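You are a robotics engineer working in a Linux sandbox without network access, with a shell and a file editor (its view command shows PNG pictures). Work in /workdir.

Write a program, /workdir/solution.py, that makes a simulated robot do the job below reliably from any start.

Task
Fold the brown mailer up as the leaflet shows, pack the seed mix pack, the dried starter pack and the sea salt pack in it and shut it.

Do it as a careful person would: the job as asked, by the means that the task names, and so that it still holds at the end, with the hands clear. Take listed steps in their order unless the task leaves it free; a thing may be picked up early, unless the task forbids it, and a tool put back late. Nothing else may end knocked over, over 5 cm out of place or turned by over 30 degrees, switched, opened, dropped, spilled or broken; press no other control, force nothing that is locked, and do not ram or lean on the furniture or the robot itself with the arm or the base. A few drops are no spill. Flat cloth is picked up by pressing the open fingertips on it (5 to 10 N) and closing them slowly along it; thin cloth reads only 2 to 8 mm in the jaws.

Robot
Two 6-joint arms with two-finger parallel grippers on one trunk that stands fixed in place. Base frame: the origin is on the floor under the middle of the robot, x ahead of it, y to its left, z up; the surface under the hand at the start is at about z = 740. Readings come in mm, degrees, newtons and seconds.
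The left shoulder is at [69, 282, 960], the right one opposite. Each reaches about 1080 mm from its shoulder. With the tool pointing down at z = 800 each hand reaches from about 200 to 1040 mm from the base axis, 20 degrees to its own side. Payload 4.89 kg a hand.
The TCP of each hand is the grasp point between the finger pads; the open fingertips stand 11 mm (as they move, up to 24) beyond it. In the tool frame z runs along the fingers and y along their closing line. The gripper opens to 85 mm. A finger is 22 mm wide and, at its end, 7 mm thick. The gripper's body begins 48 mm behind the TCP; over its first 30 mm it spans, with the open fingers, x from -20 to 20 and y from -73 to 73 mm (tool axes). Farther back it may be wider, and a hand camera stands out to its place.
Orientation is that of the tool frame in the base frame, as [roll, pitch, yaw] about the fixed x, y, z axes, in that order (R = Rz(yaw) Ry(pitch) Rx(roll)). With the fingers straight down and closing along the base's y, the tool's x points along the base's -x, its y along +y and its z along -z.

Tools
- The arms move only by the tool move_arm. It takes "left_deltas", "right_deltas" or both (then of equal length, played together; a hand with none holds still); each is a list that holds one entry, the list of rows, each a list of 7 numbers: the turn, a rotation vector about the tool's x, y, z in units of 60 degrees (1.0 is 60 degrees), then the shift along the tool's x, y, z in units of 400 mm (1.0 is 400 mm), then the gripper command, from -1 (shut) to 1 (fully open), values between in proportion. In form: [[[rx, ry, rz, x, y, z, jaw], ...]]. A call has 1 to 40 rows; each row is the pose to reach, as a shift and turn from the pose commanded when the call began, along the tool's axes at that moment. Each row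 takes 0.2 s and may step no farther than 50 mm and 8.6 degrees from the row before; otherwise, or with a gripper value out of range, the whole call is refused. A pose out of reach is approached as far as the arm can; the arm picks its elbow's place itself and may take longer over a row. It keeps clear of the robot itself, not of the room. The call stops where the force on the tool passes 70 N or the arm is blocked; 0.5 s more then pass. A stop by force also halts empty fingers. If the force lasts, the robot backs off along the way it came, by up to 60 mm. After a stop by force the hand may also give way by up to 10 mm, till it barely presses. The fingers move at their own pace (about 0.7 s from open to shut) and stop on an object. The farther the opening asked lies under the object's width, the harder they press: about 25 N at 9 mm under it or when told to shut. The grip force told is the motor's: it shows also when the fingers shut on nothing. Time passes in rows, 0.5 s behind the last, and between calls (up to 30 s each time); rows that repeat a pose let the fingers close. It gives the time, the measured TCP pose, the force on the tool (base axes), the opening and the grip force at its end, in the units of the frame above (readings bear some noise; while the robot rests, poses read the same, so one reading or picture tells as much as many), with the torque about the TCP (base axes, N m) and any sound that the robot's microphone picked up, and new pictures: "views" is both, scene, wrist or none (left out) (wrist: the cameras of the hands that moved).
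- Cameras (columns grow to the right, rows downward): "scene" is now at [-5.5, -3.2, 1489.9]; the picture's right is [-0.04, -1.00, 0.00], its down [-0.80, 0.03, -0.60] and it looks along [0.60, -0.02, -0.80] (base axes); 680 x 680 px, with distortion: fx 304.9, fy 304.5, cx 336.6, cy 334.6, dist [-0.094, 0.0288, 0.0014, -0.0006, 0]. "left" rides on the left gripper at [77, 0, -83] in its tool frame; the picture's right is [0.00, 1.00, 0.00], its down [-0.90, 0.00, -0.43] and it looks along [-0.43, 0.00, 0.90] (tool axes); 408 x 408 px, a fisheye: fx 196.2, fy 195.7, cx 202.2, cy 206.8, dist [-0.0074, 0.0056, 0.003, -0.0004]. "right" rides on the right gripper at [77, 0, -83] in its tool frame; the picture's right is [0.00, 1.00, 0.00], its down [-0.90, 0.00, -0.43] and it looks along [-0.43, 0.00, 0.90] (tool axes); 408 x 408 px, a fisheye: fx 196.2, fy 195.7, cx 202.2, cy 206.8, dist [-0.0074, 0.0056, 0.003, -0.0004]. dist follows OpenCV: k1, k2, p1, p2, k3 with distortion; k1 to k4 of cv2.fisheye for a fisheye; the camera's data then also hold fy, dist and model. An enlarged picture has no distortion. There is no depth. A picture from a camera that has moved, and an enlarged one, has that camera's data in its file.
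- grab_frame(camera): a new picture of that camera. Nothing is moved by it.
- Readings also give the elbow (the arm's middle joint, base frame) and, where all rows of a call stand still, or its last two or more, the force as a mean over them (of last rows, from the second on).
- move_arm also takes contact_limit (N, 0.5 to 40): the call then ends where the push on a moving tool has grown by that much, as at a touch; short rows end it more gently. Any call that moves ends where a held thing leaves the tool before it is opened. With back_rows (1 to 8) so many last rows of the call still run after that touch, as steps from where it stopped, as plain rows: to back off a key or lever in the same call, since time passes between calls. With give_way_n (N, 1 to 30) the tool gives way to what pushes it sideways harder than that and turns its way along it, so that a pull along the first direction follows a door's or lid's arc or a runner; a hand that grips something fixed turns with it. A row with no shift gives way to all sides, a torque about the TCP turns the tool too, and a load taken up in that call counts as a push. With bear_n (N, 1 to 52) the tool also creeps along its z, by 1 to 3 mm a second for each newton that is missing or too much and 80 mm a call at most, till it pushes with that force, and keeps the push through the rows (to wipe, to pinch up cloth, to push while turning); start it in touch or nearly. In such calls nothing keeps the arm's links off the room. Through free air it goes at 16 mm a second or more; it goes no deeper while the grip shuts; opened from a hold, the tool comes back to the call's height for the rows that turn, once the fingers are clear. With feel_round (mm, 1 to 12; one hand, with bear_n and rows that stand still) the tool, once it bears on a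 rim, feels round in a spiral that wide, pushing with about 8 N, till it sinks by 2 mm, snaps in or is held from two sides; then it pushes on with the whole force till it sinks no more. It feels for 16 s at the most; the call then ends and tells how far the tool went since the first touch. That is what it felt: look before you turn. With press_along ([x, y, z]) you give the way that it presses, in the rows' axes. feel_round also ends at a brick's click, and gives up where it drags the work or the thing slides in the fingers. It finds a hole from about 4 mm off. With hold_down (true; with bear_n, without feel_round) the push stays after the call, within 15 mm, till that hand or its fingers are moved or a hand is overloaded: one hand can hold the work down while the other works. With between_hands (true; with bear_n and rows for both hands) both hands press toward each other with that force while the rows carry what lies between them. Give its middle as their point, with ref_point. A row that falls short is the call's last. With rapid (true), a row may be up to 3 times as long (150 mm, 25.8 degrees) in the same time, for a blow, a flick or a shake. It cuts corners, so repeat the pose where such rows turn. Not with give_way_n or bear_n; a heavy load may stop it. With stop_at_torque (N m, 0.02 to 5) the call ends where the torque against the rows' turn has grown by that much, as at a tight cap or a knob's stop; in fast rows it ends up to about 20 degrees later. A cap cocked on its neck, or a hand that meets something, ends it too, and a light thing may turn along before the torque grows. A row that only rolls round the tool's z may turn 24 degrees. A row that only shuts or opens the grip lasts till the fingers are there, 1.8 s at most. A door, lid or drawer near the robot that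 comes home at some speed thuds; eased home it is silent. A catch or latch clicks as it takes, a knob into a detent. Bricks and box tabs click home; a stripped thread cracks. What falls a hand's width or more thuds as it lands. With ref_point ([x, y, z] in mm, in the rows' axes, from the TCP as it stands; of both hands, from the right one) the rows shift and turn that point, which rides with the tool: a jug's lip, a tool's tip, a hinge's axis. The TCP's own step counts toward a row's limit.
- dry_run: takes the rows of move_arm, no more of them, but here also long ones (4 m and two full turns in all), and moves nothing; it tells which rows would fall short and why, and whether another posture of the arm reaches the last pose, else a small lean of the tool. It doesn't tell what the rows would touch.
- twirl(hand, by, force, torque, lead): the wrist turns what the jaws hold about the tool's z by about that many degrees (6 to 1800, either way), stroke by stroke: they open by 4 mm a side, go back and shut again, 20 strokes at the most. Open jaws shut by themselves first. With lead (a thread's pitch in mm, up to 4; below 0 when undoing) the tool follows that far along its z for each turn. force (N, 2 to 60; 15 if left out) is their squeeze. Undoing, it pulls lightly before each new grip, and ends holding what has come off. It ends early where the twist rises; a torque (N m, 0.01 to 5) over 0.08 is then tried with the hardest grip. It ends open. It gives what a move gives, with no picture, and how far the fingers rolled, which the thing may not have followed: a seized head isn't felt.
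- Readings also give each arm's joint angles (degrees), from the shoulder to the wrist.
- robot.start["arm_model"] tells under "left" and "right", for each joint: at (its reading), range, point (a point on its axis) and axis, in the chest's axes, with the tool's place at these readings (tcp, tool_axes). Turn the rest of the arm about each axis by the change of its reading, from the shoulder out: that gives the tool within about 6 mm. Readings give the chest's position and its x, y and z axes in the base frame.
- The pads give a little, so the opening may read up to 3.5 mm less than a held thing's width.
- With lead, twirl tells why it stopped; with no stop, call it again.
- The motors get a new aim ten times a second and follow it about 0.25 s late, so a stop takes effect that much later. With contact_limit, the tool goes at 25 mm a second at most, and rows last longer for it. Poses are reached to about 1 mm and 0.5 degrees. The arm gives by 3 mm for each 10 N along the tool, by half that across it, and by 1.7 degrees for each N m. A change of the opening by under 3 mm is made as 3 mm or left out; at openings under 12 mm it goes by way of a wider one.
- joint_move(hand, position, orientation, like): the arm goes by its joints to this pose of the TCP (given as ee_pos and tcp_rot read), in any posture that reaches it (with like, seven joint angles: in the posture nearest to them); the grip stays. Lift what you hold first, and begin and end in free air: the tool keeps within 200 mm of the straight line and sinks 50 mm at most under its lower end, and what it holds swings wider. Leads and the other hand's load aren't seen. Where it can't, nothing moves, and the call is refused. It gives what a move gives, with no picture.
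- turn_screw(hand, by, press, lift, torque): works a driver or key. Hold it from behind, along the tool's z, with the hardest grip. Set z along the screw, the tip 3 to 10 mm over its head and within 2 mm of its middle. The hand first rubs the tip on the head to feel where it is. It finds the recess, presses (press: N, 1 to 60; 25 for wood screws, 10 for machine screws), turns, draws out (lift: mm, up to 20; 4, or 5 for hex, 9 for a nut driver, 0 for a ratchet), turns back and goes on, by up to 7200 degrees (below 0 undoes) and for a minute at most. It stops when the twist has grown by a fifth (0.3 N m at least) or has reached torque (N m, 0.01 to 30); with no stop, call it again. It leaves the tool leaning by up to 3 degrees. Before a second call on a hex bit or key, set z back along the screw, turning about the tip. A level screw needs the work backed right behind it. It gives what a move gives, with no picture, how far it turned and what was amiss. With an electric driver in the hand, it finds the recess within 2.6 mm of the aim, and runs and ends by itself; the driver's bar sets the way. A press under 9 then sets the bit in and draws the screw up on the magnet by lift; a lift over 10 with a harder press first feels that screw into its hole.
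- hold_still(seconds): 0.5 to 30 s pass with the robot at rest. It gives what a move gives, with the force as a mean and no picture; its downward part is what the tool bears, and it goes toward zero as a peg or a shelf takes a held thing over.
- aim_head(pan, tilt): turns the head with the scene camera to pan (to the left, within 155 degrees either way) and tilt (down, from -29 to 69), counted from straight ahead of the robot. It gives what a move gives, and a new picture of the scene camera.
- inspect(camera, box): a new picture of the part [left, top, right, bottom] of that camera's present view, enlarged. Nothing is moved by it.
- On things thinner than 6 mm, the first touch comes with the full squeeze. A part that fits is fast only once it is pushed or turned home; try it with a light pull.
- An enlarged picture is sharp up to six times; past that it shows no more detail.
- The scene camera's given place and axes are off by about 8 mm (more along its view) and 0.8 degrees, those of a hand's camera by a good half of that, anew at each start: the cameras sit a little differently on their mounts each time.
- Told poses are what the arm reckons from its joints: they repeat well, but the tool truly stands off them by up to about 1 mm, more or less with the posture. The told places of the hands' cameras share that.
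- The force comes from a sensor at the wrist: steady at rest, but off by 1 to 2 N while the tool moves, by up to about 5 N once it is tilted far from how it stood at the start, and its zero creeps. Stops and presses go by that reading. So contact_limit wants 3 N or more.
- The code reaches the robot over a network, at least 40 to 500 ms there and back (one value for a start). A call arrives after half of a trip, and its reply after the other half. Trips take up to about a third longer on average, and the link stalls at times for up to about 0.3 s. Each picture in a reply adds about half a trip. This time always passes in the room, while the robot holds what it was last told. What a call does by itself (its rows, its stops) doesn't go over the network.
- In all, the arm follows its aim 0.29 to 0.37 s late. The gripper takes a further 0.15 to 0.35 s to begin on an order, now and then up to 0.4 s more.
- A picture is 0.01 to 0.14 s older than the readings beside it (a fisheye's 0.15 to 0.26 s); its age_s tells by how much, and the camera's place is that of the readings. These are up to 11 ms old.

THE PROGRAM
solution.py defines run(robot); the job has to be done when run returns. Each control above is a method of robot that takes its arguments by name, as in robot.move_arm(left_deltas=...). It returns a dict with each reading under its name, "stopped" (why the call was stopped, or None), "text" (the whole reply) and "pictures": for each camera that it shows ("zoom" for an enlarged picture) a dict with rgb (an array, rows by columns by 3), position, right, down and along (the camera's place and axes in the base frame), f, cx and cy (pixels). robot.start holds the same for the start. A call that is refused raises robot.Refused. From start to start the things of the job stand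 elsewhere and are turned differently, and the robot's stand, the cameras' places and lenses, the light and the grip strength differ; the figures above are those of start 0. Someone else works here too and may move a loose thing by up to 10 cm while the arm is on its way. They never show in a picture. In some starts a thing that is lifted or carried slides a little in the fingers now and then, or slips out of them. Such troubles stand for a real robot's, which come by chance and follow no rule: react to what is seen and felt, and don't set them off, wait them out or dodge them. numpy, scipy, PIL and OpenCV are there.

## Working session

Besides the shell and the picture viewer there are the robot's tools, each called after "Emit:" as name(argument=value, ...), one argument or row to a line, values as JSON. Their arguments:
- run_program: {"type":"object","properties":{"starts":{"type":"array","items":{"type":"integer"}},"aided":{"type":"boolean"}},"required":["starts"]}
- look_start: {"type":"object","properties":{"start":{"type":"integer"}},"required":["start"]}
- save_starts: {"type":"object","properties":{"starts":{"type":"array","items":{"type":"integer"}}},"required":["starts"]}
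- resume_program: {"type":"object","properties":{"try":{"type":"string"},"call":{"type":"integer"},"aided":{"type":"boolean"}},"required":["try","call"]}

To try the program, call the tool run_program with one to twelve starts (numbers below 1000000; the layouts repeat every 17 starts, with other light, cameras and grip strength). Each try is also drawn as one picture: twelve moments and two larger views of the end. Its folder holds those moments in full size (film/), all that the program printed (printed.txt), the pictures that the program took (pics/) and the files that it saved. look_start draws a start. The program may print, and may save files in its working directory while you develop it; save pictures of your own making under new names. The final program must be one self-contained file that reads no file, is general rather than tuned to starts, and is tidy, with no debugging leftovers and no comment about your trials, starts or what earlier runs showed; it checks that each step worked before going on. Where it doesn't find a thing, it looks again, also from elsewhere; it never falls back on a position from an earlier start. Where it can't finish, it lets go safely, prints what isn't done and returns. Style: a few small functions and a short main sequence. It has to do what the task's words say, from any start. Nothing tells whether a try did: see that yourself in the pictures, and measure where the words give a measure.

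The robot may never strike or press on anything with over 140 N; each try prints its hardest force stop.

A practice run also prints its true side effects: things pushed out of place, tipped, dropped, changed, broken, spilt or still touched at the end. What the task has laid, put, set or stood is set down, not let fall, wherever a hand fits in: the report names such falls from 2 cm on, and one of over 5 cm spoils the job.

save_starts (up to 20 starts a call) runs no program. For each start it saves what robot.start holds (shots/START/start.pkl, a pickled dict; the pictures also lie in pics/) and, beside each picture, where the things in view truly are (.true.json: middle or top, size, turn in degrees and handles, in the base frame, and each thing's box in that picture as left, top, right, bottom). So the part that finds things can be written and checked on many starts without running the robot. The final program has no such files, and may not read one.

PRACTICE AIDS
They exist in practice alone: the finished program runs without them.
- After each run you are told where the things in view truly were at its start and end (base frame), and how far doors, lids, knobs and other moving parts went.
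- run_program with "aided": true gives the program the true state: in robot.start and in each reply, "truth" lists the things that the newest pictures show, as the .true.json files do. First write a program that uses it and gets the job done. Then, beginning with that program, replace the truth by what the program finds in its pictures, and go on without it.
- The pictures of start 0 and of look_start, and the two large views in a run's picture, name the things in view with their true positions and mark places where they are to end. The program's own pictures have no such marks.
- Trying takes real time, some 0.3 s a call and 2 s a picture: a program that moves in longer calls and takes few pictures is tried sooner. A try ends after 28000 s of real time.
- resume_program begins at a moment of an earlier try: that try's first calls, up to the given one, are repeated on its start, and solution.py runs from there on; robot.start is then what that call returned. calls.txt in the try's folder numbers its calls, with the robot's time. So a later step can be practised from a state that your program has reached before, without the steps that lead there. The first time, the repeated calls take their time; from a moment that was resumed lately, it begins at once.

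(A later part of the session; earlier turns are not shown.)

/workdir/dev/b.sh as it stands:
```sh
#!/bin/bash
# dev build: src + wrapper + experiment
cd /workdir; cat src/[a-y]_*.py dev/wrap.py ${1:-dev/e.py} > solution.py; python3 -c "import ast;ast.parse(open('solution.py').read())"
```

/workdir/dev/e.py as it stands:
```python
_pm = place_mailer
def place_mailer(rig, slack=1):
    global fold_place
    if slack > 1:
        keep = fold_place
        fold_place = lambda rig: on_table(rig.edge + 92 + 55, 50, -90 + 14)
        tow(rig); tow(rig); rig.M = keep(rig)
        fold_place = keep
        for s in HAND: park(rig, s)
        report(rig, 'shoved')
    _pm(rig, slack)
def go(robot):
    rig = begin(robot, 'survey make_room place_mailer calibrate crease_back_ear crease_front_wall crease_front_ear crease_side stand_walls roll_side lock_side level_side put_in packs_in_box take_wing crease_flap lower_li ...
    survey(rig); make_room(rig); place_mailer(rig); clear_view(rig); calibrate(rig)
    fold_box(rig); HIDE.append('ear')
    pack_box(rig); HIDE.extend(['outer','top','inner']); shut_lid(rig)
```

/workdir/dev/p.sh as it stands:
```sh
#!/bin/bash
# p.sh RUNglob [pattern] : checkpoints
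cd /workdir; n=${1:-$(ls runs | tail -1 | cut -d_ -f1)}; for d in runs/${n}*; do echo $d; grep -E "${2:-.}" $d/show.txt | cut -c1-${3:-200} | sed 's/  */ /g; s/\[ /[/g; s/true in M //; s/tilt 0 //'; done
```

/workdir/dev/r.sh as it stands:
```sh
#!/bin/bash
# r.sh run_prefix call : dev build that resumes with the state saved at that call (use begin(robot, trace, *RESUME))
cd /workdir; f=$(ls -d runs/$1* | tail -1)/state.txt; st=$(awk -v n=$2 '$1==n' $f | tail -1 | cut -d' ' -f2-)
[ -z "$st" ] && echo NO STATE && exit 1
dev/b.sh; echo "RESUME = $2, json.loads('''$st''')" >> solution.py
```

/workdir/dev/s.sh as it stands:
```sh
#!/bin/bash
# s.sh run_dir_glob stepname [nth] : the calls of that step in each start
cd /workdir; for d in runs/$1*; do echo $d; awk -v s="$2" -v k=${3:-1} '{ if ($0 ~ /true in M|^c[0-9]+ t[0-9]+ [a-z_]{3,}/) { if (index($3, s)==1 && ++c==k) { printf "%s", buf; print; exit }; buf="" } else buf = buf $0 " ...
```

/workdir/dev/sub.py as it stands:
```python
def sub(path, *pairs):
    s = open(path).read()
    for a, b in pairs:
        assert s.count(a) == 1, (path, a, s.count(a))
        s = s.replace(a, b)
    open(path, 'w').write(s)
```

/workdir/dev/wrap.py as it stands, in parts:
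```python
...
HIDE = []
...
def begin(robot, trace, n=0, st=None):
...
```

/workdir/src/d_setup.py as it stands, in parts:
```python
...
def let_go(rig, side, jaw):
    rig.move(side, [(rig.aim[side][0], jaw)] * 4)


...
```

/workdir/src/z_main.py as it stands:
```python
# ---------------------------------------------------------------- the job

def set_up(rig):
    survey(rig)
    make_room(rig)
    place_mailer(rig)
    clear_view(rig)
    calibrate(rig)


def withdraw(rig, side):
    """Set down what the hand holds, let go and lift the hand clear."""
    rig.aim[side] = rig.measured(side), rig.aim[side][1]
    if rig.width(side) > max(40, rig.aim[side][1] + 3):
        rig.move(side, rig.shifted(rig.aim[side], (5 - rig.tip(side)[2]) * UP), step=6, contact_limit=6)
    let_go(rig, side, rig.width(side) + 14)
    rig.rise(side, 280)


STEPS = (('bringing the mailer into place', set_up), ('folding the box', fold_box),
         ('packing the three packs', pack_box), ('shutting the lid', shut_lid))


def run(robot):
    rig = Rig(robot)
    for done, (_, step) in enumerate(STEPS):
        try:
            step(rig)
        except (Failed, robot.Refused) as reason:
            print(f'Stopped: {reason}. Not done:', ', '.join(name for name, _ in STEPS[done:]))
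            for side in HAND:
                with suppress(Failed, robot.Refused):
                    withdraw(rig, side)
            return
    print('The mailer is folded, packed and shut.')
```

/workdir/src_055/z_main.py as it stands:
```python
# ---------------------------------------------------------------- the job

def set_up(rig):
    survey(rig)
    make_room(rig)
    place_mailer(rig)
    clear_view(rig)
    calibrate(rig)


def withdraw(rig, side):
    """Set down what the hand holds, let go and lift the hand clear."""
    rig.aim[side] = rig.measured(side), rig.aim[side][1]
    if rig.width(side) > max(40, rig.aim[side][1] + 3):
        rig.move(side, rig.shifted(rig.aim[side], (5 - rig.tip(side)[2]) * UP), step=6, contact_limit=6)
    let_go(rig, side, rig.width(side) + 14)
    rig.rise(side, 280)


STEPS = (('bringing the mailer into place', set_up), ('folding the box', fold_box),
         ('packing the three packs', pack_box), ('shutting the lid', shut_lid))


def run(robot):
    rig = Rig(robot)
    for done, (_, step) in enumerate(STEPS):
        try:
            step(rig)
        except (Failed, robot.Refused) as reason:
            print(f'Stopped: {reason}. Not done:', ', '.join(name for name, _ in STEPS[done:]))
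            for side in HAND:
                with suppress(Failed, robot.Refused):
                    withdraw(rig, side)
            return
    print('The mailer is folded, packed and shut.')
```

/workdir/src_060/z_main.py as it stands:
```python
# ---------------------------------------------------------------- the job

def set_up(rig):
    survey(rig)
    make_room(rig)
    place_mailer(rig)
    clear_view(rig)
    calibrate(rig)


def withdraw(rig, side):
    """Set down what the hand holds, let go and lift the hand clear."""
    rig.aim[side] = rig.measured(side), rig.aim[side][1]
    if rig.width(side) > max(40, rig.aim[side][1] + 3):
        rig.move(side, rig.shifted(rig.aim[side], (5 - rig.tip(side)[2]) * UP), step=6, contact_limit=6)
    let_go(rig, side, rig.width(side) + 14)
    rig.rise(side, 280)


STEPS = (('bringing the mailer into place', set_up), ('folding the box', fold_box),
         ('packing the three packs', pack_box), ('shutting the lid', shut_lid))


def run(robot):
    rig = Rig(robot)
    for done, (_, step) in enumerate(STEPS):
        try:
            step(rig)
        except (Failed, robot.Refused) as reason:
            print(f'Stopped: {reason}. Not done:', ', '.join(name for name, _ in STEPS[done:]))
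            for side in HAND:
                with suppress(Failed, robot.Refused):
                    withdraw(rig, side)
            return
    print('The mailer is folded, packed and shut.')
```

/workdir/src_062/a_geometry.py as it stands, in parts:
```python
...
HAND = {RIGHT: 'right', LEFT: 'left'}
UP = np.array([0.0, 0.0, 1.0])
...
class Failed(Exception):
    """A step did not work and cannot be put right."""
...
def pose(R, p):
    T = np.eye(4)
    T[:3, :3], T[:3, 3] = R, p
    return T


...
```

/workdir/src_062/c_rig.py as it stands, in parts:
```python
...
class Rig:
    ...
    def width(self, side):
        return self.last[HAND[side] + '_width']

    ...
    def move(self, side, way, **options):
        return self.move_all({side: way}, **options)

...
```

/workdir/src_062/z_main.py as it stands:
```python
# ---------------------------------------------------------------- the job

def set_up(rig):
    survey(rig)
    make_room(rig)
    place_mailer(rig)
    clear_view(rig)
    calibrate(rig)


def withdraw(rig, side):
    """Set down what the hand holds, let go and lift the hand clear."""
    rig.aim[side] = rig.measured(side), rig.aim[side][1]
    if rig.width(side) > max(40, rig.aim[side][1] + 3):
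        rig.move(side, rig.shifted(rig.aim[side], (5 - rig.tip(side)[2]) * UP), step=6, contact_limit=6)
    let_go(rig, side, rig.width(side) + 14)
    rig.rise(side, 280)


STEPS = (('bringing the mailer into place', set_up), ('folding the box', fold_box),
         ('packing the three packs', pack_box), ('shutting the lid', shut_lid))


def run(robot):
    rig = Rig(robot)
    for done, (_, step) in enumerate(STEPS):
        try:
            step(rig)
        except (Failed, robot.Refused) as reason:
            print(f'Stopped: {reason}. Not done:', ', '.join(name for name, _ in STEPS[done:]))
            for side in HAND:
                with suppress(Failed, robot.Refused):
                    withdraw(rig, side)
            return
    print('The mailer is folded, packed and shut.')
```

Emit:
run_program(
  starts=[12],
  aided=true,
)

```text
start 12: the program ran to its end; ended at 733 s after 405 calls; force stops 0; side effects: none; picture: runs/063_start12/film.png
truly, at the start (base frame, mm): brown mailer middle [484.0, -55.0, 741.0], turned -88.0 degrees; seed mix pack middle [812.0, 157.0, 748.0], turned 155.0 degrees; brown mailer inside top [488.0, -55.0, 743.0], turned -88.0 degrees; dried starter pack middle [470.0, 280.0, 748.0], turned 48.0 degrees; sea salt pack middle [562.0, -411.0, 748.0], turned 30.0 degrees; brown mailer right back ear middle [587.0, -186.0, 741.0], turned to 0.0 degrees (shut 90.0, open 0.0); brown mailer right inner wall middle [492.0, -276.0, 741.0], turned to 0.0 degrees (shut 90.0, open 0.0); brown mailer right wall top middle [490.0, -238.0, 741.0], turned to 0.0 degrees (shut 90.0, open 0.0); brown mailer right lid wing middle [686.0, -172.0, 741.0], turned to 0.0 degrees (shut 90.0, open 0.0); brown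 mailer right outer wall middle [489.0, -199.0, 741.0], turned to 0.0 degrees (shut 90.0, open 0.0); brown mailer left inner wall middle [477.0, 166.0, 741.0], turned to 0.0 degrees (shut 90.0, open 0.0); brown mailer left back ear middle [578.0, 82.0, 741.0], turned to 0.0 degrees (shut 90.0, open 0.0); brown mailer left wall top middle [479.0, 128.0, 741.0], turned to 0.0 degrees (shut 90.0, open 0.0); brown mailer left outer wall middle [480.0, 89.0, 741.0], turned to 0.0 degrees (shut 90.0, open 0.0); brown mailer left lid wing middle [678.0, 75.0, 741.0], turned to 0.0 degrees (shut 90.0, open 0.0); brown mailer right front ear middle [391.0, -192.0, 741.0], turned to 0.0 degrees (shut 90.0, open 0.0)
truly, at the end (base frame, mm): brown mailer middle [590.0, 8.0, 741.0], turned -90.0 degrees; brown mailer left wall top middle [591.0, 113.0, 812.0], turned to 93.1 degrees (shut 90.0, open 0.0); brown mailer right wall top middle [589.0, -97.0, 812.0], turned to 93.0 degrees (shut 90.0, open 0.0); brown mailer left outer wall middle [591.0, 117.0, 777.0], turned to 89.6 degrees (shut 90.0, open 0.0); brown mailer right outer wall middle [589.0, -100.0, 777.0], turned to 89.6 degrees (shut 90.0, open 0.0); brown mailer left lid wing middle [591.0, 106.0, 784.0], turned to 89.2 degrees (shut 90.0, open 0.0); brown mailer right lid wing middle [590.0, -89.0, 784.0], turned to 88.8 degrees (shut 90.0, open 0.0); brown mailer left inner wall middle [591.0, 110.0, 777.0], turned to 86.3 degrees (shut 90.0, open 0.0); brown mailer right inner wall middle [589.0, -93.0, 777.0], turned to 86.8 degrees (shut 90.0, open 0.0); brown mailer left front ear middle [555.0, 114.0, 776.0], turned to 89.6 degrees (shut 90.0, open 0.0); brown mailer right front ear middle [554.0, -97.0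, 776.0], turned to 89.6 degrees (shut 90.0, open 0.0); brown mailer lid middle [590.0, 8.0, 810.0], turned to 91.0 degrees (shut 90.0, open 0.0); brown mailer back wall middle [653.0, 8.0, 777.0], turned to 91.1 degrees (shut 90.0, open 0.0); brown mailer tuck flap middle [528.0, 9.0, 776.0], turned to 88.7 degrees (shut 90.0, open 0.0); brown mailer front wall middle [525.0, 9.0, 777.0], turned to 89.3 degrees (shut 90.0, open 0.0); leaflet middle [1013.0, -151.0, 873.0], turned -85.0 degrees
truly, parts that move: brown mailer right back ear turns from 90 (shut) to 0 (open) degrees: 0 at the start, 0 to 172 on the way, 89.6 at the end; brown mailer right inner wall turns from 90 (shut) to 0 (open) degrees: 0 at the start, 0 to 121.1 on the way, 86.8 at the end; brown mailer right wall top turns from 90 (shut) to 0 (open) degrees: 0 at the start, -0.1 to 94.2 on the way, 93 at the end; brown mailer right lid wing turns from 90 (shut) to 0 (open) degrees: 0 at the start, -0.4 to 90.3 on the way, 88.8 at the end; brown mailer right outer wall turns from 90 (shut) to 0 (open) degrees: 0 at the start, 0 to 93.2 on the way, 89.6 at the end; brown mailer left inner wall turns from 90 (shut) to 0 (open) degrees: 0 at the start, 0 to 108.4 on the way, 86.3 at the end; brown mailer left back ear turns from 90 (shut) to 0 (open) degrees: 0 at the start, 0 to 172 on the way, 89.6 at the end; brown mailer left wall top turns from 90 (shut) to 0 (open) degrees: 0 at the start, 0 to 94.3 on the way, 93.1 at the end
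DONE
```

```bash
cd /workdir; dev/p.sh 063 . 170 | grep -v '>>' | head -60; dev/s.sh 063 place_mailer 2 | grep fit; dev/s.sh 063 shoved | grep -B3 -A3 fit | head -30
```

```text
runs/063_start12
c19 t36 calibrate -> True [0.3 -1.7] -0.0 |
c20 t36 survey [0.3 -1.7] -0.0 |
c55 t81 make_room [0.3 -1.8] -0.0 |
c63 t93 place_mailer [-0.1 -1.1] -0.2 |
c82 t130 calibrate -> True [-0.1 -1.2] -0.3 |
 card scene (150, 85, 2.7) 0.03
c101 t170 crease_back_ear(1,) [-0.3 -1.3] -0.5 |RBE=90
 card scene (-150, 85, 2.7) 0.02
c124 t213 crease_back_ear(-1,) [1.4 -0.6] -0.7 |LBE=89 RBE=90
c142 t241 shoved [-52. 50.] -0.5 |LBE=89 RBE=90
c151 t252 place_mailer [0.1 -1.2] -0.3 |LBE=89 RBE=90
 card scene (60, -90, 2.7) 0.08
c169 t283 crease_front_wall [1. 0.7] 0.2 |FW=72 LBE=89 RBE=90
 card right (140, -82, 45) 0.05
c177 t302 crease_front_ear(1,) [0.6 -0.6] -0.0 |FW=68 LBE=89 RBE=90 RFE=93
 card left (-140, -82, 45) 0.05
c192 t335 crease_front_ear(-1,) [-0.1 -0.4] -0.2 |FW=68 LBE=89 LFE=90 RBE=90 RFE=92
 card scene (245, -40, 2.7) 0.01
c214 t376 crease_side(1,) [-0.3 -1.1] -0.0 |FW=68 LBE=89 LFE=90 RBE=90 RFE=93 RIW=20 ROW=43 RWT=3
c230 t411 stand_walls [-0.3 -1.9] -0.5 |BW=90 FW=80 LBE=93 LFE=89 L=-4 RBE=90 RFE=92 ROW=43
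c235 t424 roll_side(1,) [-0.3 -1.9] -0.2 |BW=85 LBE=94 LFE=90 RBE=93 RFE=94 RIW=74 ROW=90 RWT=51
 !! c242 heard: click, click
c245 t446 lock_side(1,) [0.7 -3.9] -1.3 tilt 1 |FW=87 LBE=92 LFE=89 RBE=90 RFE=90 RIW=92 ROW=90 RWT=87 tabr(100.3,0.8)
 card scene (-245, -40, 2.7) 0.01
c263 t480 crease_side(-1,) [-0. -3.3] -0.5 |BW=87 FW=88 LIW=16 LWT=7 RBE=90 RFE=90 RIW=94 ROW=90 RWT=87 tabr(101.5,0.8)
c268 t490 roll_side(-1,) [-0. -3.3] -0.6 |LBE=90 LFE=90 LIW=38 LOW=90 LWT=84 RBE=90 RFE=90 RIW=94 ROW=90 RWT=87 tabr(101.5,0.8)
 !! c270 heard: click, click
c275 t506 lock_side(-1,) [-0. -3.3] -0.8 |LBE=90 LFE=90 LIW=88 LOW=90 LWT=91 RBE=90 RFE=90 RIW=94 ROW=90 RWT=87 tabr(101.5,0.8) tabl(100.2,0.3)
c286 t526 level_side(1,) [0. -1.3] -1.7 |LBE=90 LFE=90 LIW=88 LOW=90 LWT=91 RBE=90 RIW=86 ROW=90 RWT=93 tabr(100.4,0.0) tabl(100.2,0.3)
c292 t538 level_side(-1,) [0. -1.3] -1.7 |LFE=90 LIW=86 LOW=90 LWT=93 RBE=90 RFE=90 RIW=86 ROW=90 RWT=93 tabr(100.4,0.0) tabl(100.2,0.0)
c308 t565 put_in(-1, 'seed mix', 58) [0.1 -3.2] 0.1 |BW=89 FW=89 LWT=93 RIW=86 ROW=90 RWT=93 tabr(100.4,0.0)
c313 t572 packs_in_box(-1,) -> ['seed mix'] [0.1 -3.2] 0.1 |BW=89 FW=89 LIW=86 LOW=90 LWT=93 RWT=93 tabl(100.2,0.0)
c330 t597 put_in(-1, 'dried starter', -58) [0.1 -3.2] 0.1 |BW=89 FW=89 LIW=86 LOW=90 LWT=93 RWT=93 tabl(100.2,0.0)
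c335 t603 packs_in_box(-1,) -> ['seed mix', 'dried starter'] [0.1 -3.2] 0.1 |BW=89 FW=89 LIW=86 LOW=90 LWT=93 RWT=93 tabl(100.2,0.0)
c352 t628 put_in(1, 'sea salt', 0) [-0. -3.1] -0.2 |BW=89 FW=89 LIW=86 LWT=93 RIW=86 ROW=90 RWT=93 tabr(100.4,0.0)
c358 t636 packs_in_box(1,) -> ['seed mix', 'dried starter', 'sea salt'] [-0. -3.1] 0.1 |BW=89 FW=89 LWT=93 RIW=86 ROW=90 RWT=93 tabr(100.4,0.0)
c364 t646 take_wing(-1,) [-0.9 -1.3] -0.9 |BW=89 FW=89 tabl(100.2,0.0)
c369 t660 crease_flap [0.1 1.7] -0.9 |BW=90 FW=89 TF=51 tabl(100.2,0.0)
c372 t667 take_wing(1,) [0.1 1.7] -0.2 |TF=51 tabl(100.2,0.0)
c375 t674 lower_lid [-0. 3.] -0.2 |LLW=91 RLW=90 tabr(100.4,0.0) tabl(100.2,0.0)
c384 t695 start_wings [-0. 1.] 0.1 |BW=91 FW=90 LLW=88 L=43 RLW=88 TF=51 tabr(100.2,0.0)
c393 t715 tuck_flap [-0. 0.] 0.1 |BW=91 FW=89 LLW=89 L=91 RLW=89 TF=89
 card left (97, -45, 85) -0.00
 card right (-97, -45, 85) -0.00
c405 t733 shut_lid [-0. 0.] -0.5 |LLW=89 RLW=89 tabr(100.7,0.0) tabl(100.2,0.0)
 fit [409.1 103.8] -108.6 share 0.00
 fit [542.9 52.2] -90.2 share 0.90
 fit [501.2 7.1] -90.0 share 0.86
```

View /workdir/runs/063_start12/film.png

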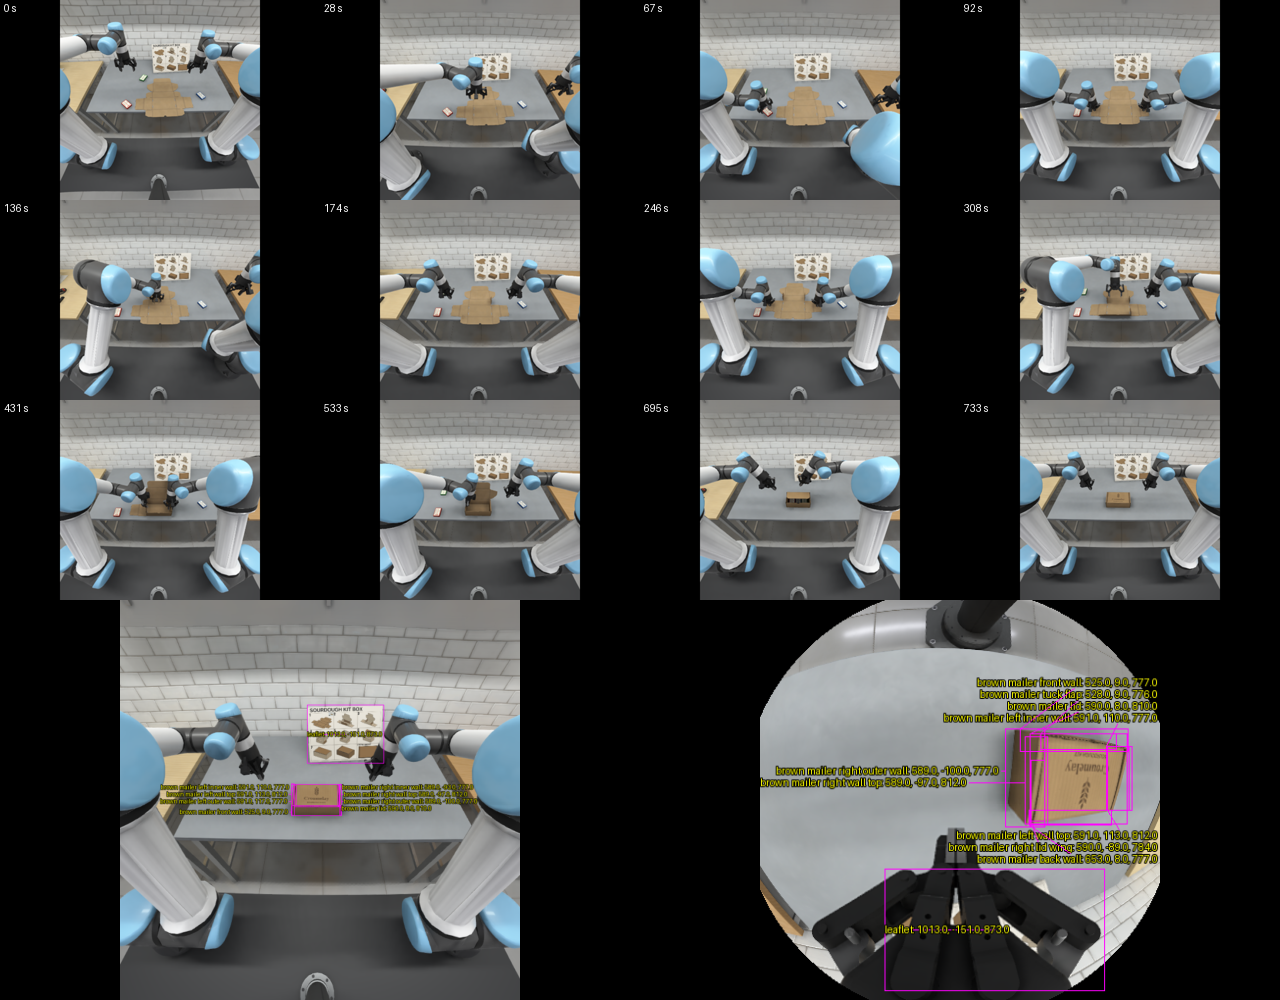

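```bash
cd /workdir && mkgive() { { sed -n '/^def withdraw/,/^STEPS/p' src/z_main.py | head -n -1; cat <<EOF
def go(robot):
    rig = begin(robot, 'withdraw', *RESUME)
    HIDE.append('ear')
    try:
        $1
    except Failed: pass
    for side in HAND: withdraw(rig, side)
    print(open('show.txt').read())
_carry = carry
def carry(rig, side, name, way, **o):
    r = _carry(rig, side, name, way, **o)
    if len(way) > 2: raise Failed('x')
    return r
EOF
} > dev/e.py; }; declare -f mkgive > dev/mkgive.sh; mkgive "pack_box(rig)"; dev/r.sh 063 292 && echo ok
```

```text
ok
```

Emit:
resume_program(
  try="063_start12",
  call=292,
  aided=true,
)

```text
start 12: the program ran to its end; ended at 567 s after 20 calls; force stops 0; side effects: none; picture: runs/064_start12/film.png
truly, at the start (base frame, mm): brown mailer middle [484.0, -55.0, 741.0], turned -88.0 degrees; seed mix pack middle [812.0, 157.0, 748.0], turned 155.0 degrees; brown mailer inside top [488.0, -55.0, 743.0], turned -88.0 degrees; dried starter pack middle [470.0, 280.0, 748.0], turned 48.0 degrees; sea salt pack middle [562.0, -411.0, 748.0], turned 30.0 degrees; brown mailer right back ear middle [587.0, -186.0, 741.0], turned to 0.0 degrees (shut 90.0, open 0.0); brown mailer right inner wall middle [492.0, -276.0, 741.0], turned to 0.0 degrees (shut 90.0, open 0.0); brown mailer right wall top middle [490.0, -238.0, 741.0], turned to 0.0 degrees (shut 90.0, open 0.0); brown mailer right lid wing middle [686.0, -172.0, 741.0], turned to 0.0 degrees (shut 90.0, open 0.0); brown mailer right outer wall middle [489.0, -199.0, 741.0], turned to 0.0 degrees (shut 90.0, open 0.0); brown mailer left inner wall middle [477.0, 166.0, 741.0], turned to 0.0 degrees (shut 90.0, open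 0.0); brown mailer left back ear middle [578.0, 82.0, 741.0], turned to 0.0 degrees (shut 90.0, open 0.0); brown mailer left wall top middle [479.0, 128.0, 741.0], turned to 0.0 degrees (shut 90.0, open 0.0); brown mailer left outer wall middle [480.0, 89.0, 741.0], turned to 0.0 degrees (shut 90.0, open 0.0); brown mailer left lid wing middle [678.0, 75.0, 741.0], turned to 0.0 degrees (shut 90.0, open 0.0); brown mailer right front ear middle [391.0, -192.0, 741.0], turned to 0.0 degrees (shut 90.0, open 0.0)
truly, at the end (base frame, mm): brown mailer middle [503.0, 8.0, 741.0], turned -90.0 degrees; seed mix pack middle [505.0, -45.0, 751.0], turned -180.0 degrees; brown mailer inside top [507.0, 8.0, 743.0], turned -90.0 degrees; dried starter pack middle [466.0, 370.0, 748.0], turned 0.0 degrees; sea salt pack middle [562.0, -411.0, 748.0], turned 30.0 degrees; brown mailer tuck flap middle [574.0, 8.0, 969.0], turned to -0.0 degrees (shut 90.0, open 0.0); brown mailer lid middle [570.0, 8.0, 875.0], turned to -1.3 degrees (shut 90.0, open 0.0); brown mailer right lid wing middle [570.0, -116.0, 875.0], turned to -0.4 degrees (shut 90.0, open 0.0); brown mailer right wall top middle [503.0, -97.0, 812.0], turned to 93.3 degrees (shut 90.0, open 0.0); brown mailer left lid wing middle [572.0, 131.0, 875.0], turned to -0.8 degrees (shut 90.0, open 0.0); brown mailer right inner wall middle [503.0, -93.0, 777.0], turned to 86.2 degrees (shut 90.0, open 0.0); brown mailer right outer wall middle [503.0, -101.0, 777.0], turned to 89.6 degrees (shut 90.0, open 0.0); brown mailer back wall middle [568.0, 8.0, 777.0], turned to 89.3 degrees (shut 90.0, open 0.0); brown mailer left wall top middle [504.0, 113.0, 812.0], turned to 93.2 degrees (shut 90.0, open 0.0); brown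 mailer right front ear middle [467.0, -97.0, 776.0], turned to 89.6 degrees (shut 90.0, open 0.0); brown mailer front wall middle [439.0, 8.0, 777.0], turned to 89.3 degrees (shut 90.0, open 0.0)
truly, parts that move: brown mailer right back ear turns from 90 (shut) to 0 (open) degrees: 0 at the start, 0 to 172 on the way, 89.6 at the end; brown mailer right inner wall turns from 90 (shut) to 0 (open) degrees: 0 at the start, 0 to 121.1 on the way, 86.2 at the end; brown mailer right wall top turns from 90 (shut) to 0 (open) degrees: 0 at the start, -0.1 to 94.2 on the way, 93.3 at the end; brown mailer right lid wing turns from 90 (shut) to 0 (open) degrees: 0 at the start, -0.4 to 0.1 on the way, -0.4 at the end; brown mailer right outer wall turns from 90 (shut) to 0 (open) degrees: 0 at the start, 0 to 93.2 on the way, 89.6 at the end; brown mailer left inner wall turns from 90 (shut) to 0 (open) degrees: 0 at the start, 0 to 108.4 on the way, 86.2 at the end; brown mailer left back ear turns from 90 (shut) to 0 (open) degrees: 0 at the start, 0 to 172 on the way, 89.6 at the end; brown mailer left wall top turns from 90 (shut) to 0 (open) degrees: 0 at the start, 0 to 94.3 on the way, 93.2 at the end
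   >> c304 seed mix pack [721. 370. 748.] -> [721. 370. 769.] tilt 0
   >> c305 seed mix pack [721. 370. 769.] -> [504. -42. 795.] tilt 16
c308 t560 withdraw(1,) true in M [ 0.  -3.3] -0.1 tilt 0 |BW=89 FW=89 LIW=86 LWT=93 RIW=86 ROW=90 RWT=93 tabr(100.4,0.0)
   >> c309 seed mix pack [504. -42. 795.] -> [505. -42. 758.] tilt 14
c312 t567 withdraw(-1,) true in M [ 0.  -3.3] 0.2 tilt 0 |BW=89 LWT=93 RIW=86 ROW=90 RWT=93 tabr(100.4,0.0)

DONE
```

```bash
cd /workdir && source dev/mkgive.sh; mkgive "pass"; dev/r.sh 063 230 && echo ok
```

```text
ok
```

Emit:
resume_program(
  try="063_start12",
  call=230,
  aided=true,
)

```text
start 12: the program ran to its end; ended at 422 s after 8 calls; force stops 0; side effects: none; picture: runs/065_start12/film.png
truly, at the start (base frame, mm): brown mailer middle [484.0, -55.0, 741.0], turned -88.0 degrees; seed mix pack middle [812.0, 157.0, 748.0], turned 155.0 degrees; brown mailer inside top [488.0, -55.0, 743.0], turned -88.0 degrees; dried starter pack middle [470.0, 280.0, 748.0], turned 48.0 degrees; sea salt pack middle [562.0, -411.0, 748.0], turned 30.0 degrees; brown mailer right back ear middle [587.0, -186.0, 741.0], turned to 0.0 degrees (shut 90.0, open 0.0); brown mailer right inner wall middle [492.0, -276.0, 741.0], turned to 0.0 degrees (shut 90.0, open 0.0); brown mailer right wall top middle [490.0, -238.0, 741.0], turned to 0.0 degrees (shut 90.0, open 0.0); brown mailer right lid wing middle [686.0, -172.0, 741.0], turned to 0.0 degrees (shut 90.0, open 0.0); brown mailer right outer wall middle [489.0, -199.0, 741.0], turned to 0.0 degrees (shut 90.0, open 0.0); brown mailer left inner wall middle [477.0, 166.0, 741.0], turned to 0.0 degrees (shut 90.0, open 0.0); brown mailer left back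 ear middle [578.0, 82.0, 741.0], turned to 0.0 degrees (shut 90.0, open 0.0); brown mailer left wall top middle [479.0, 128.0, 741.0], turned to 0.0 degrees (shut 90.0, open 0.0); brown mailer left outer wall middle [480.0, 89.0, 741.0], turned to 0.0 degrees (shut 90.0, open 0.0); brown mailer left lid wing middle [678.0, 75.0, 741.0], turned to 0.0 degrees (shut 90.0, open 0.0); brown mailer right front ear middle [391.0, -192.0, 741.0], turned to 0.0 degrees (shut 90.0, open 0.0)
truly, at the end (base frame, mm): brown mailer middle [523.0, 6.0, 786.0], turned -89.0 degrees; seed mix pack middle [721.0, 370.0, 748.0], turned -180.0 degrees; brown mailer inside top [527.0, 6.0, 785.0], turned -89.0 degrees; dried starter pack middle [466.0, 370.0, 748.0], turned 0.0 degrees; sea salt pack middle [562.0, -411.0, 748.0], turned 30.0 degrees; brown mailer front wall middle [492.0, 5.0, 863.0], turned to 69.6 degrees (shut 90.0, open 0.0); brown mailer left front ear middle [516.0, 111.0, 851.0], turned to 88.6 degrees (shut 90.0, open 0.0); brown mailer right front ear middle [519.0, -98.0, 850.0], turned to 92.5 degrees (shut 90.0, open 0.0); brown mailer right inner wall middle [585.0, -173.0, 847.0], turned to 19.5 degrees (shut 90.0, open 0.0); brown mailer right outer wall middle [542.0, -129.0, 803.0], turned to 43.0 degrees (shut 90.0, open 0.0); brown mailer right wall top middle [561.0, -157.0, 823.0], turned to 3.2 degrees (shut 90.0, open 0.0); brown mailer left outer wall middle [521.0, 149.0, 787.0], turned to 0.0 degrees (shut 90.0, open 0.0); brown mailer left wall top middle [521.0, 188.0, 787.0], turned to -0.1 degrees (shut 90.0, open 0.0); brown mailer left inner wall middle [520.0, 227.0, 787.0], turned to 0.0 degrees (shut 90.0, open 0.0); brown mailer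 left back ear middle [602.0, 112.0, 771.0], turned to 89.1 degrees (shut 90.0, open 0.0); brown mailer right back ear middle [605.0, -99.0, 770.0], turned to 89.5 degrees (shut 90.0, open 0.0)
truly, parts that move: brown mailer right back ear turns from 90 (shut) to 0 (open) degrees: 0 at the start, 0 to 172 on the way, 89.5 at the end; brown mailer right inner wall turns from 90 (shut) to 0 (open) degrees: 0 at the start, 0 to 45.6 on the way, 19.5 at the end; brown mailer right wall top turns from 90 (shut) to 0 (open) degrees: 0 at the start, -0.1 to 15.4 on the way, 3.2 at the end; brown mailer right lid wing turns from 90 (shut) to 0 (open) degrees: 0 at the start, 0 to 0.1 on the way, 0.1 at the end; brown mailer right outer wall turns from 90 (shut) to 0 (open) degrees: 0 at the start, 0 to 93.2 on the way, 43 at the end; brown mailer left inner wall turns from 90 (shut) to 0 (open) degrees: 0 at the start, 0 to 0.1 on the way, 0 at the end; brown mailer left back ear turns from 90 (shut) to 0 (open) degrees: 0 at the start, 0 to 172 on the way, 89.1 at the end; brown mailer left wall top turns from 90 (shut) to 0 (open) degrees: 0 at the start, -0.1 to 0 on the way, -0.1 at the end
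c235 t417 withdraw(1,) true in M [-0.3 -1.9] -0.0 tilt 0 |BW=89 FW=80 L=-4
   >> c237 brown mailer [503.   7. 741.] -> [523.   6. 786.] tilt 44
c238 t422 withdraw(-1,) true in M [ 1.1 18.1] 5.8 tilt 44 |FW=70 RIW=20 ROW=43 RWT=3

DONE
```

```bash
cd /workdir && dev/r.sh 063 375 && echo ok
```

```text
ok
```

Emit:
resume_program(
  try="063_start12",
  call=375,
  aided=true,
)

```text
start 12: the program ran to its end; ended at 678 s after 7 calls; force stops 0; side effects: none; picture: runs/066_start12/film.png
truly, at the start (base frame, mm): brown mailer middle [484.0, -55.0, 741.0], turned -88.0 degrees; seed mix pack middle [812.0, 157.0, 748.0], turned 155.0 degrees; brown mailer inside top [488.0, -55.0, 743.0], turned -88.0 degrees; dried starter pack middle [470.0, 280.0, 748.0], turned 48.0 degrees; sea salt pack middle [562.0, -411.0, 748.0], turned 30.0 degrees; brown mailer right back ear middle [587.0, -186.0, 741.0], turned to 0.0 degrees (shut 90.0, open 0.0); brown mailer right inner wall middle [492.0, -276.0, 741.0], turned to 0.0 degrees (shut 90.0, open 0.0); brown mailer right wall top middle [490.0, -238.0, 741.0], turned to 0.0 degrees (shut 90.0, open 0.0); brown mailer right lid wing middle [686.0, -172.0, 741.0], turned to 0.0 degrees (shut 90.0, open 0.0); brown mailer right outer wall middle [489.0, -199.0, 741.0], turned to 0.0 degrees (shut 90.0, open 0.0); brown mailer left inner wall middle [477.0, 166.0, 741.0], turned to 0.0 degrees (shut 90.0, open 0.0); brown mailer left back ear middle [578.0, 82.0, 741.0], turned to 0.0 degrees (shut 90.0, open 0.0); brown mailer left wall top middle [479.0, 128.0, 741.0], turned to 0.0 degrees (shut 90.0, open 0.0); brown mailer left outer wall middle [480.0, 89.0, 741.0], turned to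 0.0 degrees (shut 90.0, open 0.0); brown mailer left lid wing middle [678.0, 75.0, 741.0], turned to 0.0 degrees (shut 90.0, open 0.0); brown mailer right front ear middle [391.0, -192.0, 741.0], turned to 0.0 degrees (shut 90.0, open 0.0)
truly, at the end (base frame, mm): brown mailer middle [785.0, 55.0, 741.0], turned 3.0 degrees; seed mix pack middle [769.0, 43.0, 751.0], turned -87.0 degrees; brown mailer inside top [784.0, 59.0, 743.0], turned 3.0 degrees; dried starter pack middle [714.0, 42.0, 751.0], turned 93.0 degrees; sea salt pack middle [547.0, -366.0, 748.0], turned 22.0 degrees; brown mailer left lid wing middle [658.0, 110.0, 875.0], turned to 0.7 degrees (shut 90.0, open 0.0); brown mailer tuck flap middle [781.0, 116.0, 969.0], turned to 0.0 degrees (shut 90.0, open 0.0); brown mailer left wall top middle [680.0, 49.0, 812.0], turned to 91.8 degrees (shut 90.0, open 0.0); brown mailer lid middle [781.0, 117.0, 875.0], turned to 0.4 degrees (shut 90.0, open 0.0); brown mailer left outer wall middle [676.0, 49.0, 777.0], turned to 89.6 degrees (shut 90.0, open 0.0); brown mailer left front ear middle [682.0, 14.0, 776.0], turned to 89.6 degrees (shut 90.0, open 0.0); brown mailer back wall middle [781.0, 118.0, 777.0], turned to 90.4 degrees (shut 90.0, open 0.0); brown mailer front wall middle [788.0, -9.0, 777.0], turned to 89.7 degrees (shut 90.0, open 0.0); brown mailer right lid wing middle [905.0, 124.0, 876.0], turned to -0.4 degrees (shut 90.0, open 0.0); brown mailer right wall top middle [890.0, 61.0, 812.0], turned to 92.6 degrees (shut 90.0, open 0.0); brown mailer right inner wall middle [886.0, 60.0, 777.0], turned to 86.8 degrees (shut 90.0, open 0.0)
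truly, parts that move: brown mailer right back ear turns from 90 (shut) to 0 (open) degrees: 0 at the start, 0 to 0 on the way, 0 at the end; brown mailer right inner wall turns from 90 (shut) to 0 (open) degrees: 0 at the start, 0 to 86.8 on the way, 86.8 at the end; brown mailer right wall top turns from 90 (shut) to 0 (open) degrees: 0 at the start, 0 to 93.3 on the way, 92.6 at the end; brown mailer right lid wing turns from 90 (shut) to 0 (open) degrees: 0 at the start, -0.4 to 0 on the way, -0.4 at the end; brown mailer right outer wall turns from 90 (shut) to 0 (open) degrees: 0 at the start, 0 to 89.6 on the way, 89.6 at the end; brown mailer left inner wall turns from 90 (shut) to 0 (open) degrees: 0 at the start, 0 to 87.6 on the way, 87.6 at the end; brown mailer left back ear turns from 90 (shut) to 0 (open) degrees: 0 at the start, 0 to 0 on the way, 0 at the end; brown mailer left wall top turns from 90 (shut) to 0 (open) degrees: 0 at the start, 0 to 93.2 on the way, 91.8 at the end
c379 t674 withdraw(1,) true in M [-28.3 181. ] 87.1 tilt 41 |BW=90 FW=90 LIW=88 LLW=3 LOW=90 LWT=93 RWT=93 tabl(101.4,0.0)
   >> c380 brown mailer [771.  36. 812.] -> [785.  55. 741.] tilt 0
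   >> c380 seed mix pack [751.  27. 808.] -> [769.  43. 751.] tilt 0
   >> c380 dried starter pack [709.  30. 772.] -> [714.  42. 751.] tilt 0
c382 t678 withdraw(-1,) true in M [-47.3 194.9] 93.1 tilt 0 |BW=90 FW=90 LIW=88 LOW=90 LWT=92 RWT=93 tabl(100.2,0.2)

DONE
```

```bash
cd /workdir && python3 - <<'EOF'
import sys; sys.path.insert(0, 'dev')
from sub import sub
sub('src/z_main.py',
    ('''"""Set down what the hand holds, let go and lift the hand clear."""''', '''"""Set down what the hand holds, let go, back out and lift the hand clear."""'''),
    ("""    let_go(rig, side, rig.width(side) + 14)
    rig.rise""", """    let_go(rig, side, rig.width(side) + 14)
    T, jaw = rig.aim[side]
    rig.move(side, (T @ pose(np.eye(3), -80 * UP), jaw), step=20)
    rig.rise"""))
EOF
source dev/mkgive.sh; mkgive "pack_box(rig); clear_view(rig); locate(rig, FOLDED); take_wing(rig, LEFT); crease_flap(rig); take_wing(rig, RIGHT); lower_lid(rig); report(rig, 'pinched')"; sed -i '/^_carry = carry/,$d' dev/e.py; dev/r.sh 063 292 && echo ok
```

```text
ok
```

Emit:
resume_program(
  try="063_start12",
  call=292,
  aided=true,
)

```text
start 12: the program ran to its end; ended at 684 s after 83 calls; force stops 0; side effects: none; picture: runs/067_start12/film.png
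truly, at the start (base frame, mm): brown mailer middle [484.0, -55.0, 741.0], turned -88.0 degrees; seed mix pack middle [812.0, 157.0, 748.0], turned 155.0 degrees; brown mailer inside top [488.0, -55.0, 743.0], turned -88.0 degrees; dried starter pack middle [470.0, 280.0, 748.0], turned 48.0 degrees; sea salt pack middle [562.0, -411.0, 748.0], turned 30.0 degrees; brown mailer right back ear middle [587.0, -186.0, 741.0], turned to 0.0 degrees (shut 90.0, open 0.0); brown mailer right inner wall middle [492.0, -276.0, 741.0], turned to 0.0 degrees (shut 90.0, open 0.0); brown mailer right wall top middle [490.0, -238.0, 741.0], turned to 0.0 degrees (shut 90.0, open 0.0); brown mailer right lid wing middle [686.0, -172.0, 741.0], turned to 0.0 degrees (shut 90.0, open 0.0); brown mailer right outer wall middle [489.0, -199.0, 741.0], turned to 0.0 degrees (shut 90.0, open 0.0); brown mailer left inner wall middle [477.0, 166.0, 741.0], turned to 0.0 degrees (shut 90.0, open 0.0); brown mailer left back ear middle [578.0, 82.0, 741.0], turned to 0.0 degrees (shut 90.0, open 0.0); brown mailer left wall top middle [479.0, 128.0, 741.0], turned to 0.0 degrees (shut 90.0, open 0.0); brown mailer left outer wall middle [480.0, 89.0, 741.0], turned to 0.0 degrees (shut 90.0, open 0.0); brown mailer left lid wing middle [678.0, 75.0, 741.0], turned to 0.0 degrees (shut 90.0, open 0.0); brown mailer right front ear middle [391.0, -192.0, 741.0], turned to 0.0 degrees (shut 90.0, open 0.0)
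truly, at the end (base frame, mm): brown mailer middle [593.0, 7.0, 741.0], turned -90.0 degrees; seed mix pack middle [590.0, -52.0, 751.0], turned -179.0 degrees; brown mailer inside top [597.0, 7.0, 743.0], turned -90.0 degrees; dried starter pack middle [590.0, 66.0, 751.0], turned 1.0 degrees; sea salt pack middle [588.0, 7.0, 751.0], turned 1.0 degrees; brown mailer tuck flap middle [570.0, 7.0, 932.0], turned to 49.7 degrees (shut 90.0, open 0.0); brown mailer left lid wing middle [605.0, 107.0, 857.0], turned to 83.6 degrees (shut 90.0, open 0.0); brown mailer right lid wing middle [604.0, -93.0, 857.0], turned to 83.6 degrees (shut 90.0, open 0.0); brown mailer lid middle [629.0, 7.0, 869.0], turned to 25.2 degrees (shut 90.0, open 0.0); brown mailer left wall top middle [594.0, 112.0, 812.0], turned to 93.1 degrees (shut 90.0, open 0.0); brown mailer right wall top middle [593.0, -98.0, 812.0], turned to 93.0 degrees (shut 90.0, open 0.0); brown mailer left front ear middle [559.0, 112.0, 776.0], turned to 89.6 degrees (shut 90.0, open 0.0); brown mailer right front ear middle [558.0, -98.0, 776.0], turned to 89.6 degrees (shut 90.0, open 0.0); brown mailer front wall middle [529.0, 7.0, 777.0], turned to 89.5 degrees (shut 90.0, open 0.0); brown mailer left inner wall middle [594.0, 109.0, 777.0], turned to 86.3 degrees (shut 90.0, open 0.0); brown mailer left outer wall middle [594.0, 116.0, 777.0], turned to 89.6 degrees (shut 90.0, open 0.0)
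truly, parts that move: brown mailer right back ear turns from 90 (shut) to 0 (open) degrees: 0 at the start, 0 to 0 on the way, 0 at the end; brown mailer right inner wall turns from 90 (shut) to 0 (open) degrees: 0 at the start, 0 to 86.4 on the way, 86.4 at the end; brown mailer right wall top turns from 90 (shut) to 0 (open) degrees: 0 at the start, 0 to 93.3 on the way, 93 at the end; brown mailer right lid wing turns from 90 (shut) to 0 (open) degrees: 0 at the start, -0.6 to 90.2 on the way, 83.6 at the end; brown mailer right outer wall turns from 90 (shut) to 0 (open) degrees: 0 at the start, 0 to 89.6 on the way, 89.6 at the end; brown mailer left inner wall turns from 90 (shut) to 0 (open) degrees: 0 at the start, 0 to 86.3 on the way, 86.3 at the end; brown mailer left back ear turns from 90 (shut) to 0 (open) degrees: 0 at the start, 0 to 89.6 on the way, 89.6 at the end; brown mailer left wall top turns from 90 (shut) to 0 (open) degrees: 0 at the start, 0 to 93.2 on the way, 93.1 at the end
   >> c304 seed mix pack [721. 371. 748.] -> [721. 370. 769.] tilt 0
   >> c305 seed mix pack [721. 370. 769.] -> [507. -43. 794.] tilt 16
   >> c306 seed mix pack [507. -43. 794.] -> [507. -49. 758.] tilt 16
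   >> c324 dried starter pack [466. 370. 748.] -> [465. 370. 769.] tilt 0
   >> c325 dried starter pack [465. 370. 769.] -> [507.  59. 794.] tilt 16
   >> c326 dried starter pack [507.  59. 794.] -> [507.  65. 758.] tilt 16
   >> c344 sea salt pack [ 562. -412.  748.] -> [ 562. -412.  769.] tilt 0
   >> c345 sea salt pack [ 562. -412.  769.] -> [505.   8. 787.] tilt 0
   >> c346 sea salt pack [505.   8. 787.] -> [505.   8. 762.] tilt 0
   >> c347 sea salt pack [505.   8. 762.] -> [505.   8. 751.] tilt 0
   >> c365 brown mailer [508.   8. 741.] -> [589.   9. 743.] tilt 1
   >> c365 seed mix pack [512. -51. 751.] -> [586. -50. 752.] tilt 1
   >> c365 dried starter pack [512.  67. 751.] -> [587.  68. 752.] tilt 1
   >> c365 sea salt pack [510.   8. 751.] -> [584.   9. 752.] tilt 1
c367 t673 pinched true in M [-0.2  4. ] -0.2 tilt 0 |LIW=86 LLW=91 LOW=90 LWT=93 RIW=86 RLW=90 ROW=90 RWT=93 TF=50 tabr(100.2,0.0) tabl(100.2,0.0)
c371 t678 withdraw(1,) true in M [0.8 4. ] 0.1 tilt 0 |BW=91 FW=90 LIW=86 LLW=91 LOW=90 LWT=93 L=44 RLW=88 RWT=93 TF=50 tabl(100.2,0.0)
c375 t684 withdraw(-1,) true in M [0.8 3. ] 0.1 tilt 0 |FW=90 LIW=86 LLW=84 LOW=90 LWT=93 L=25 RLW=84 RWT=93 TF=50 tabl(100.2,0.0)

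DONE
```

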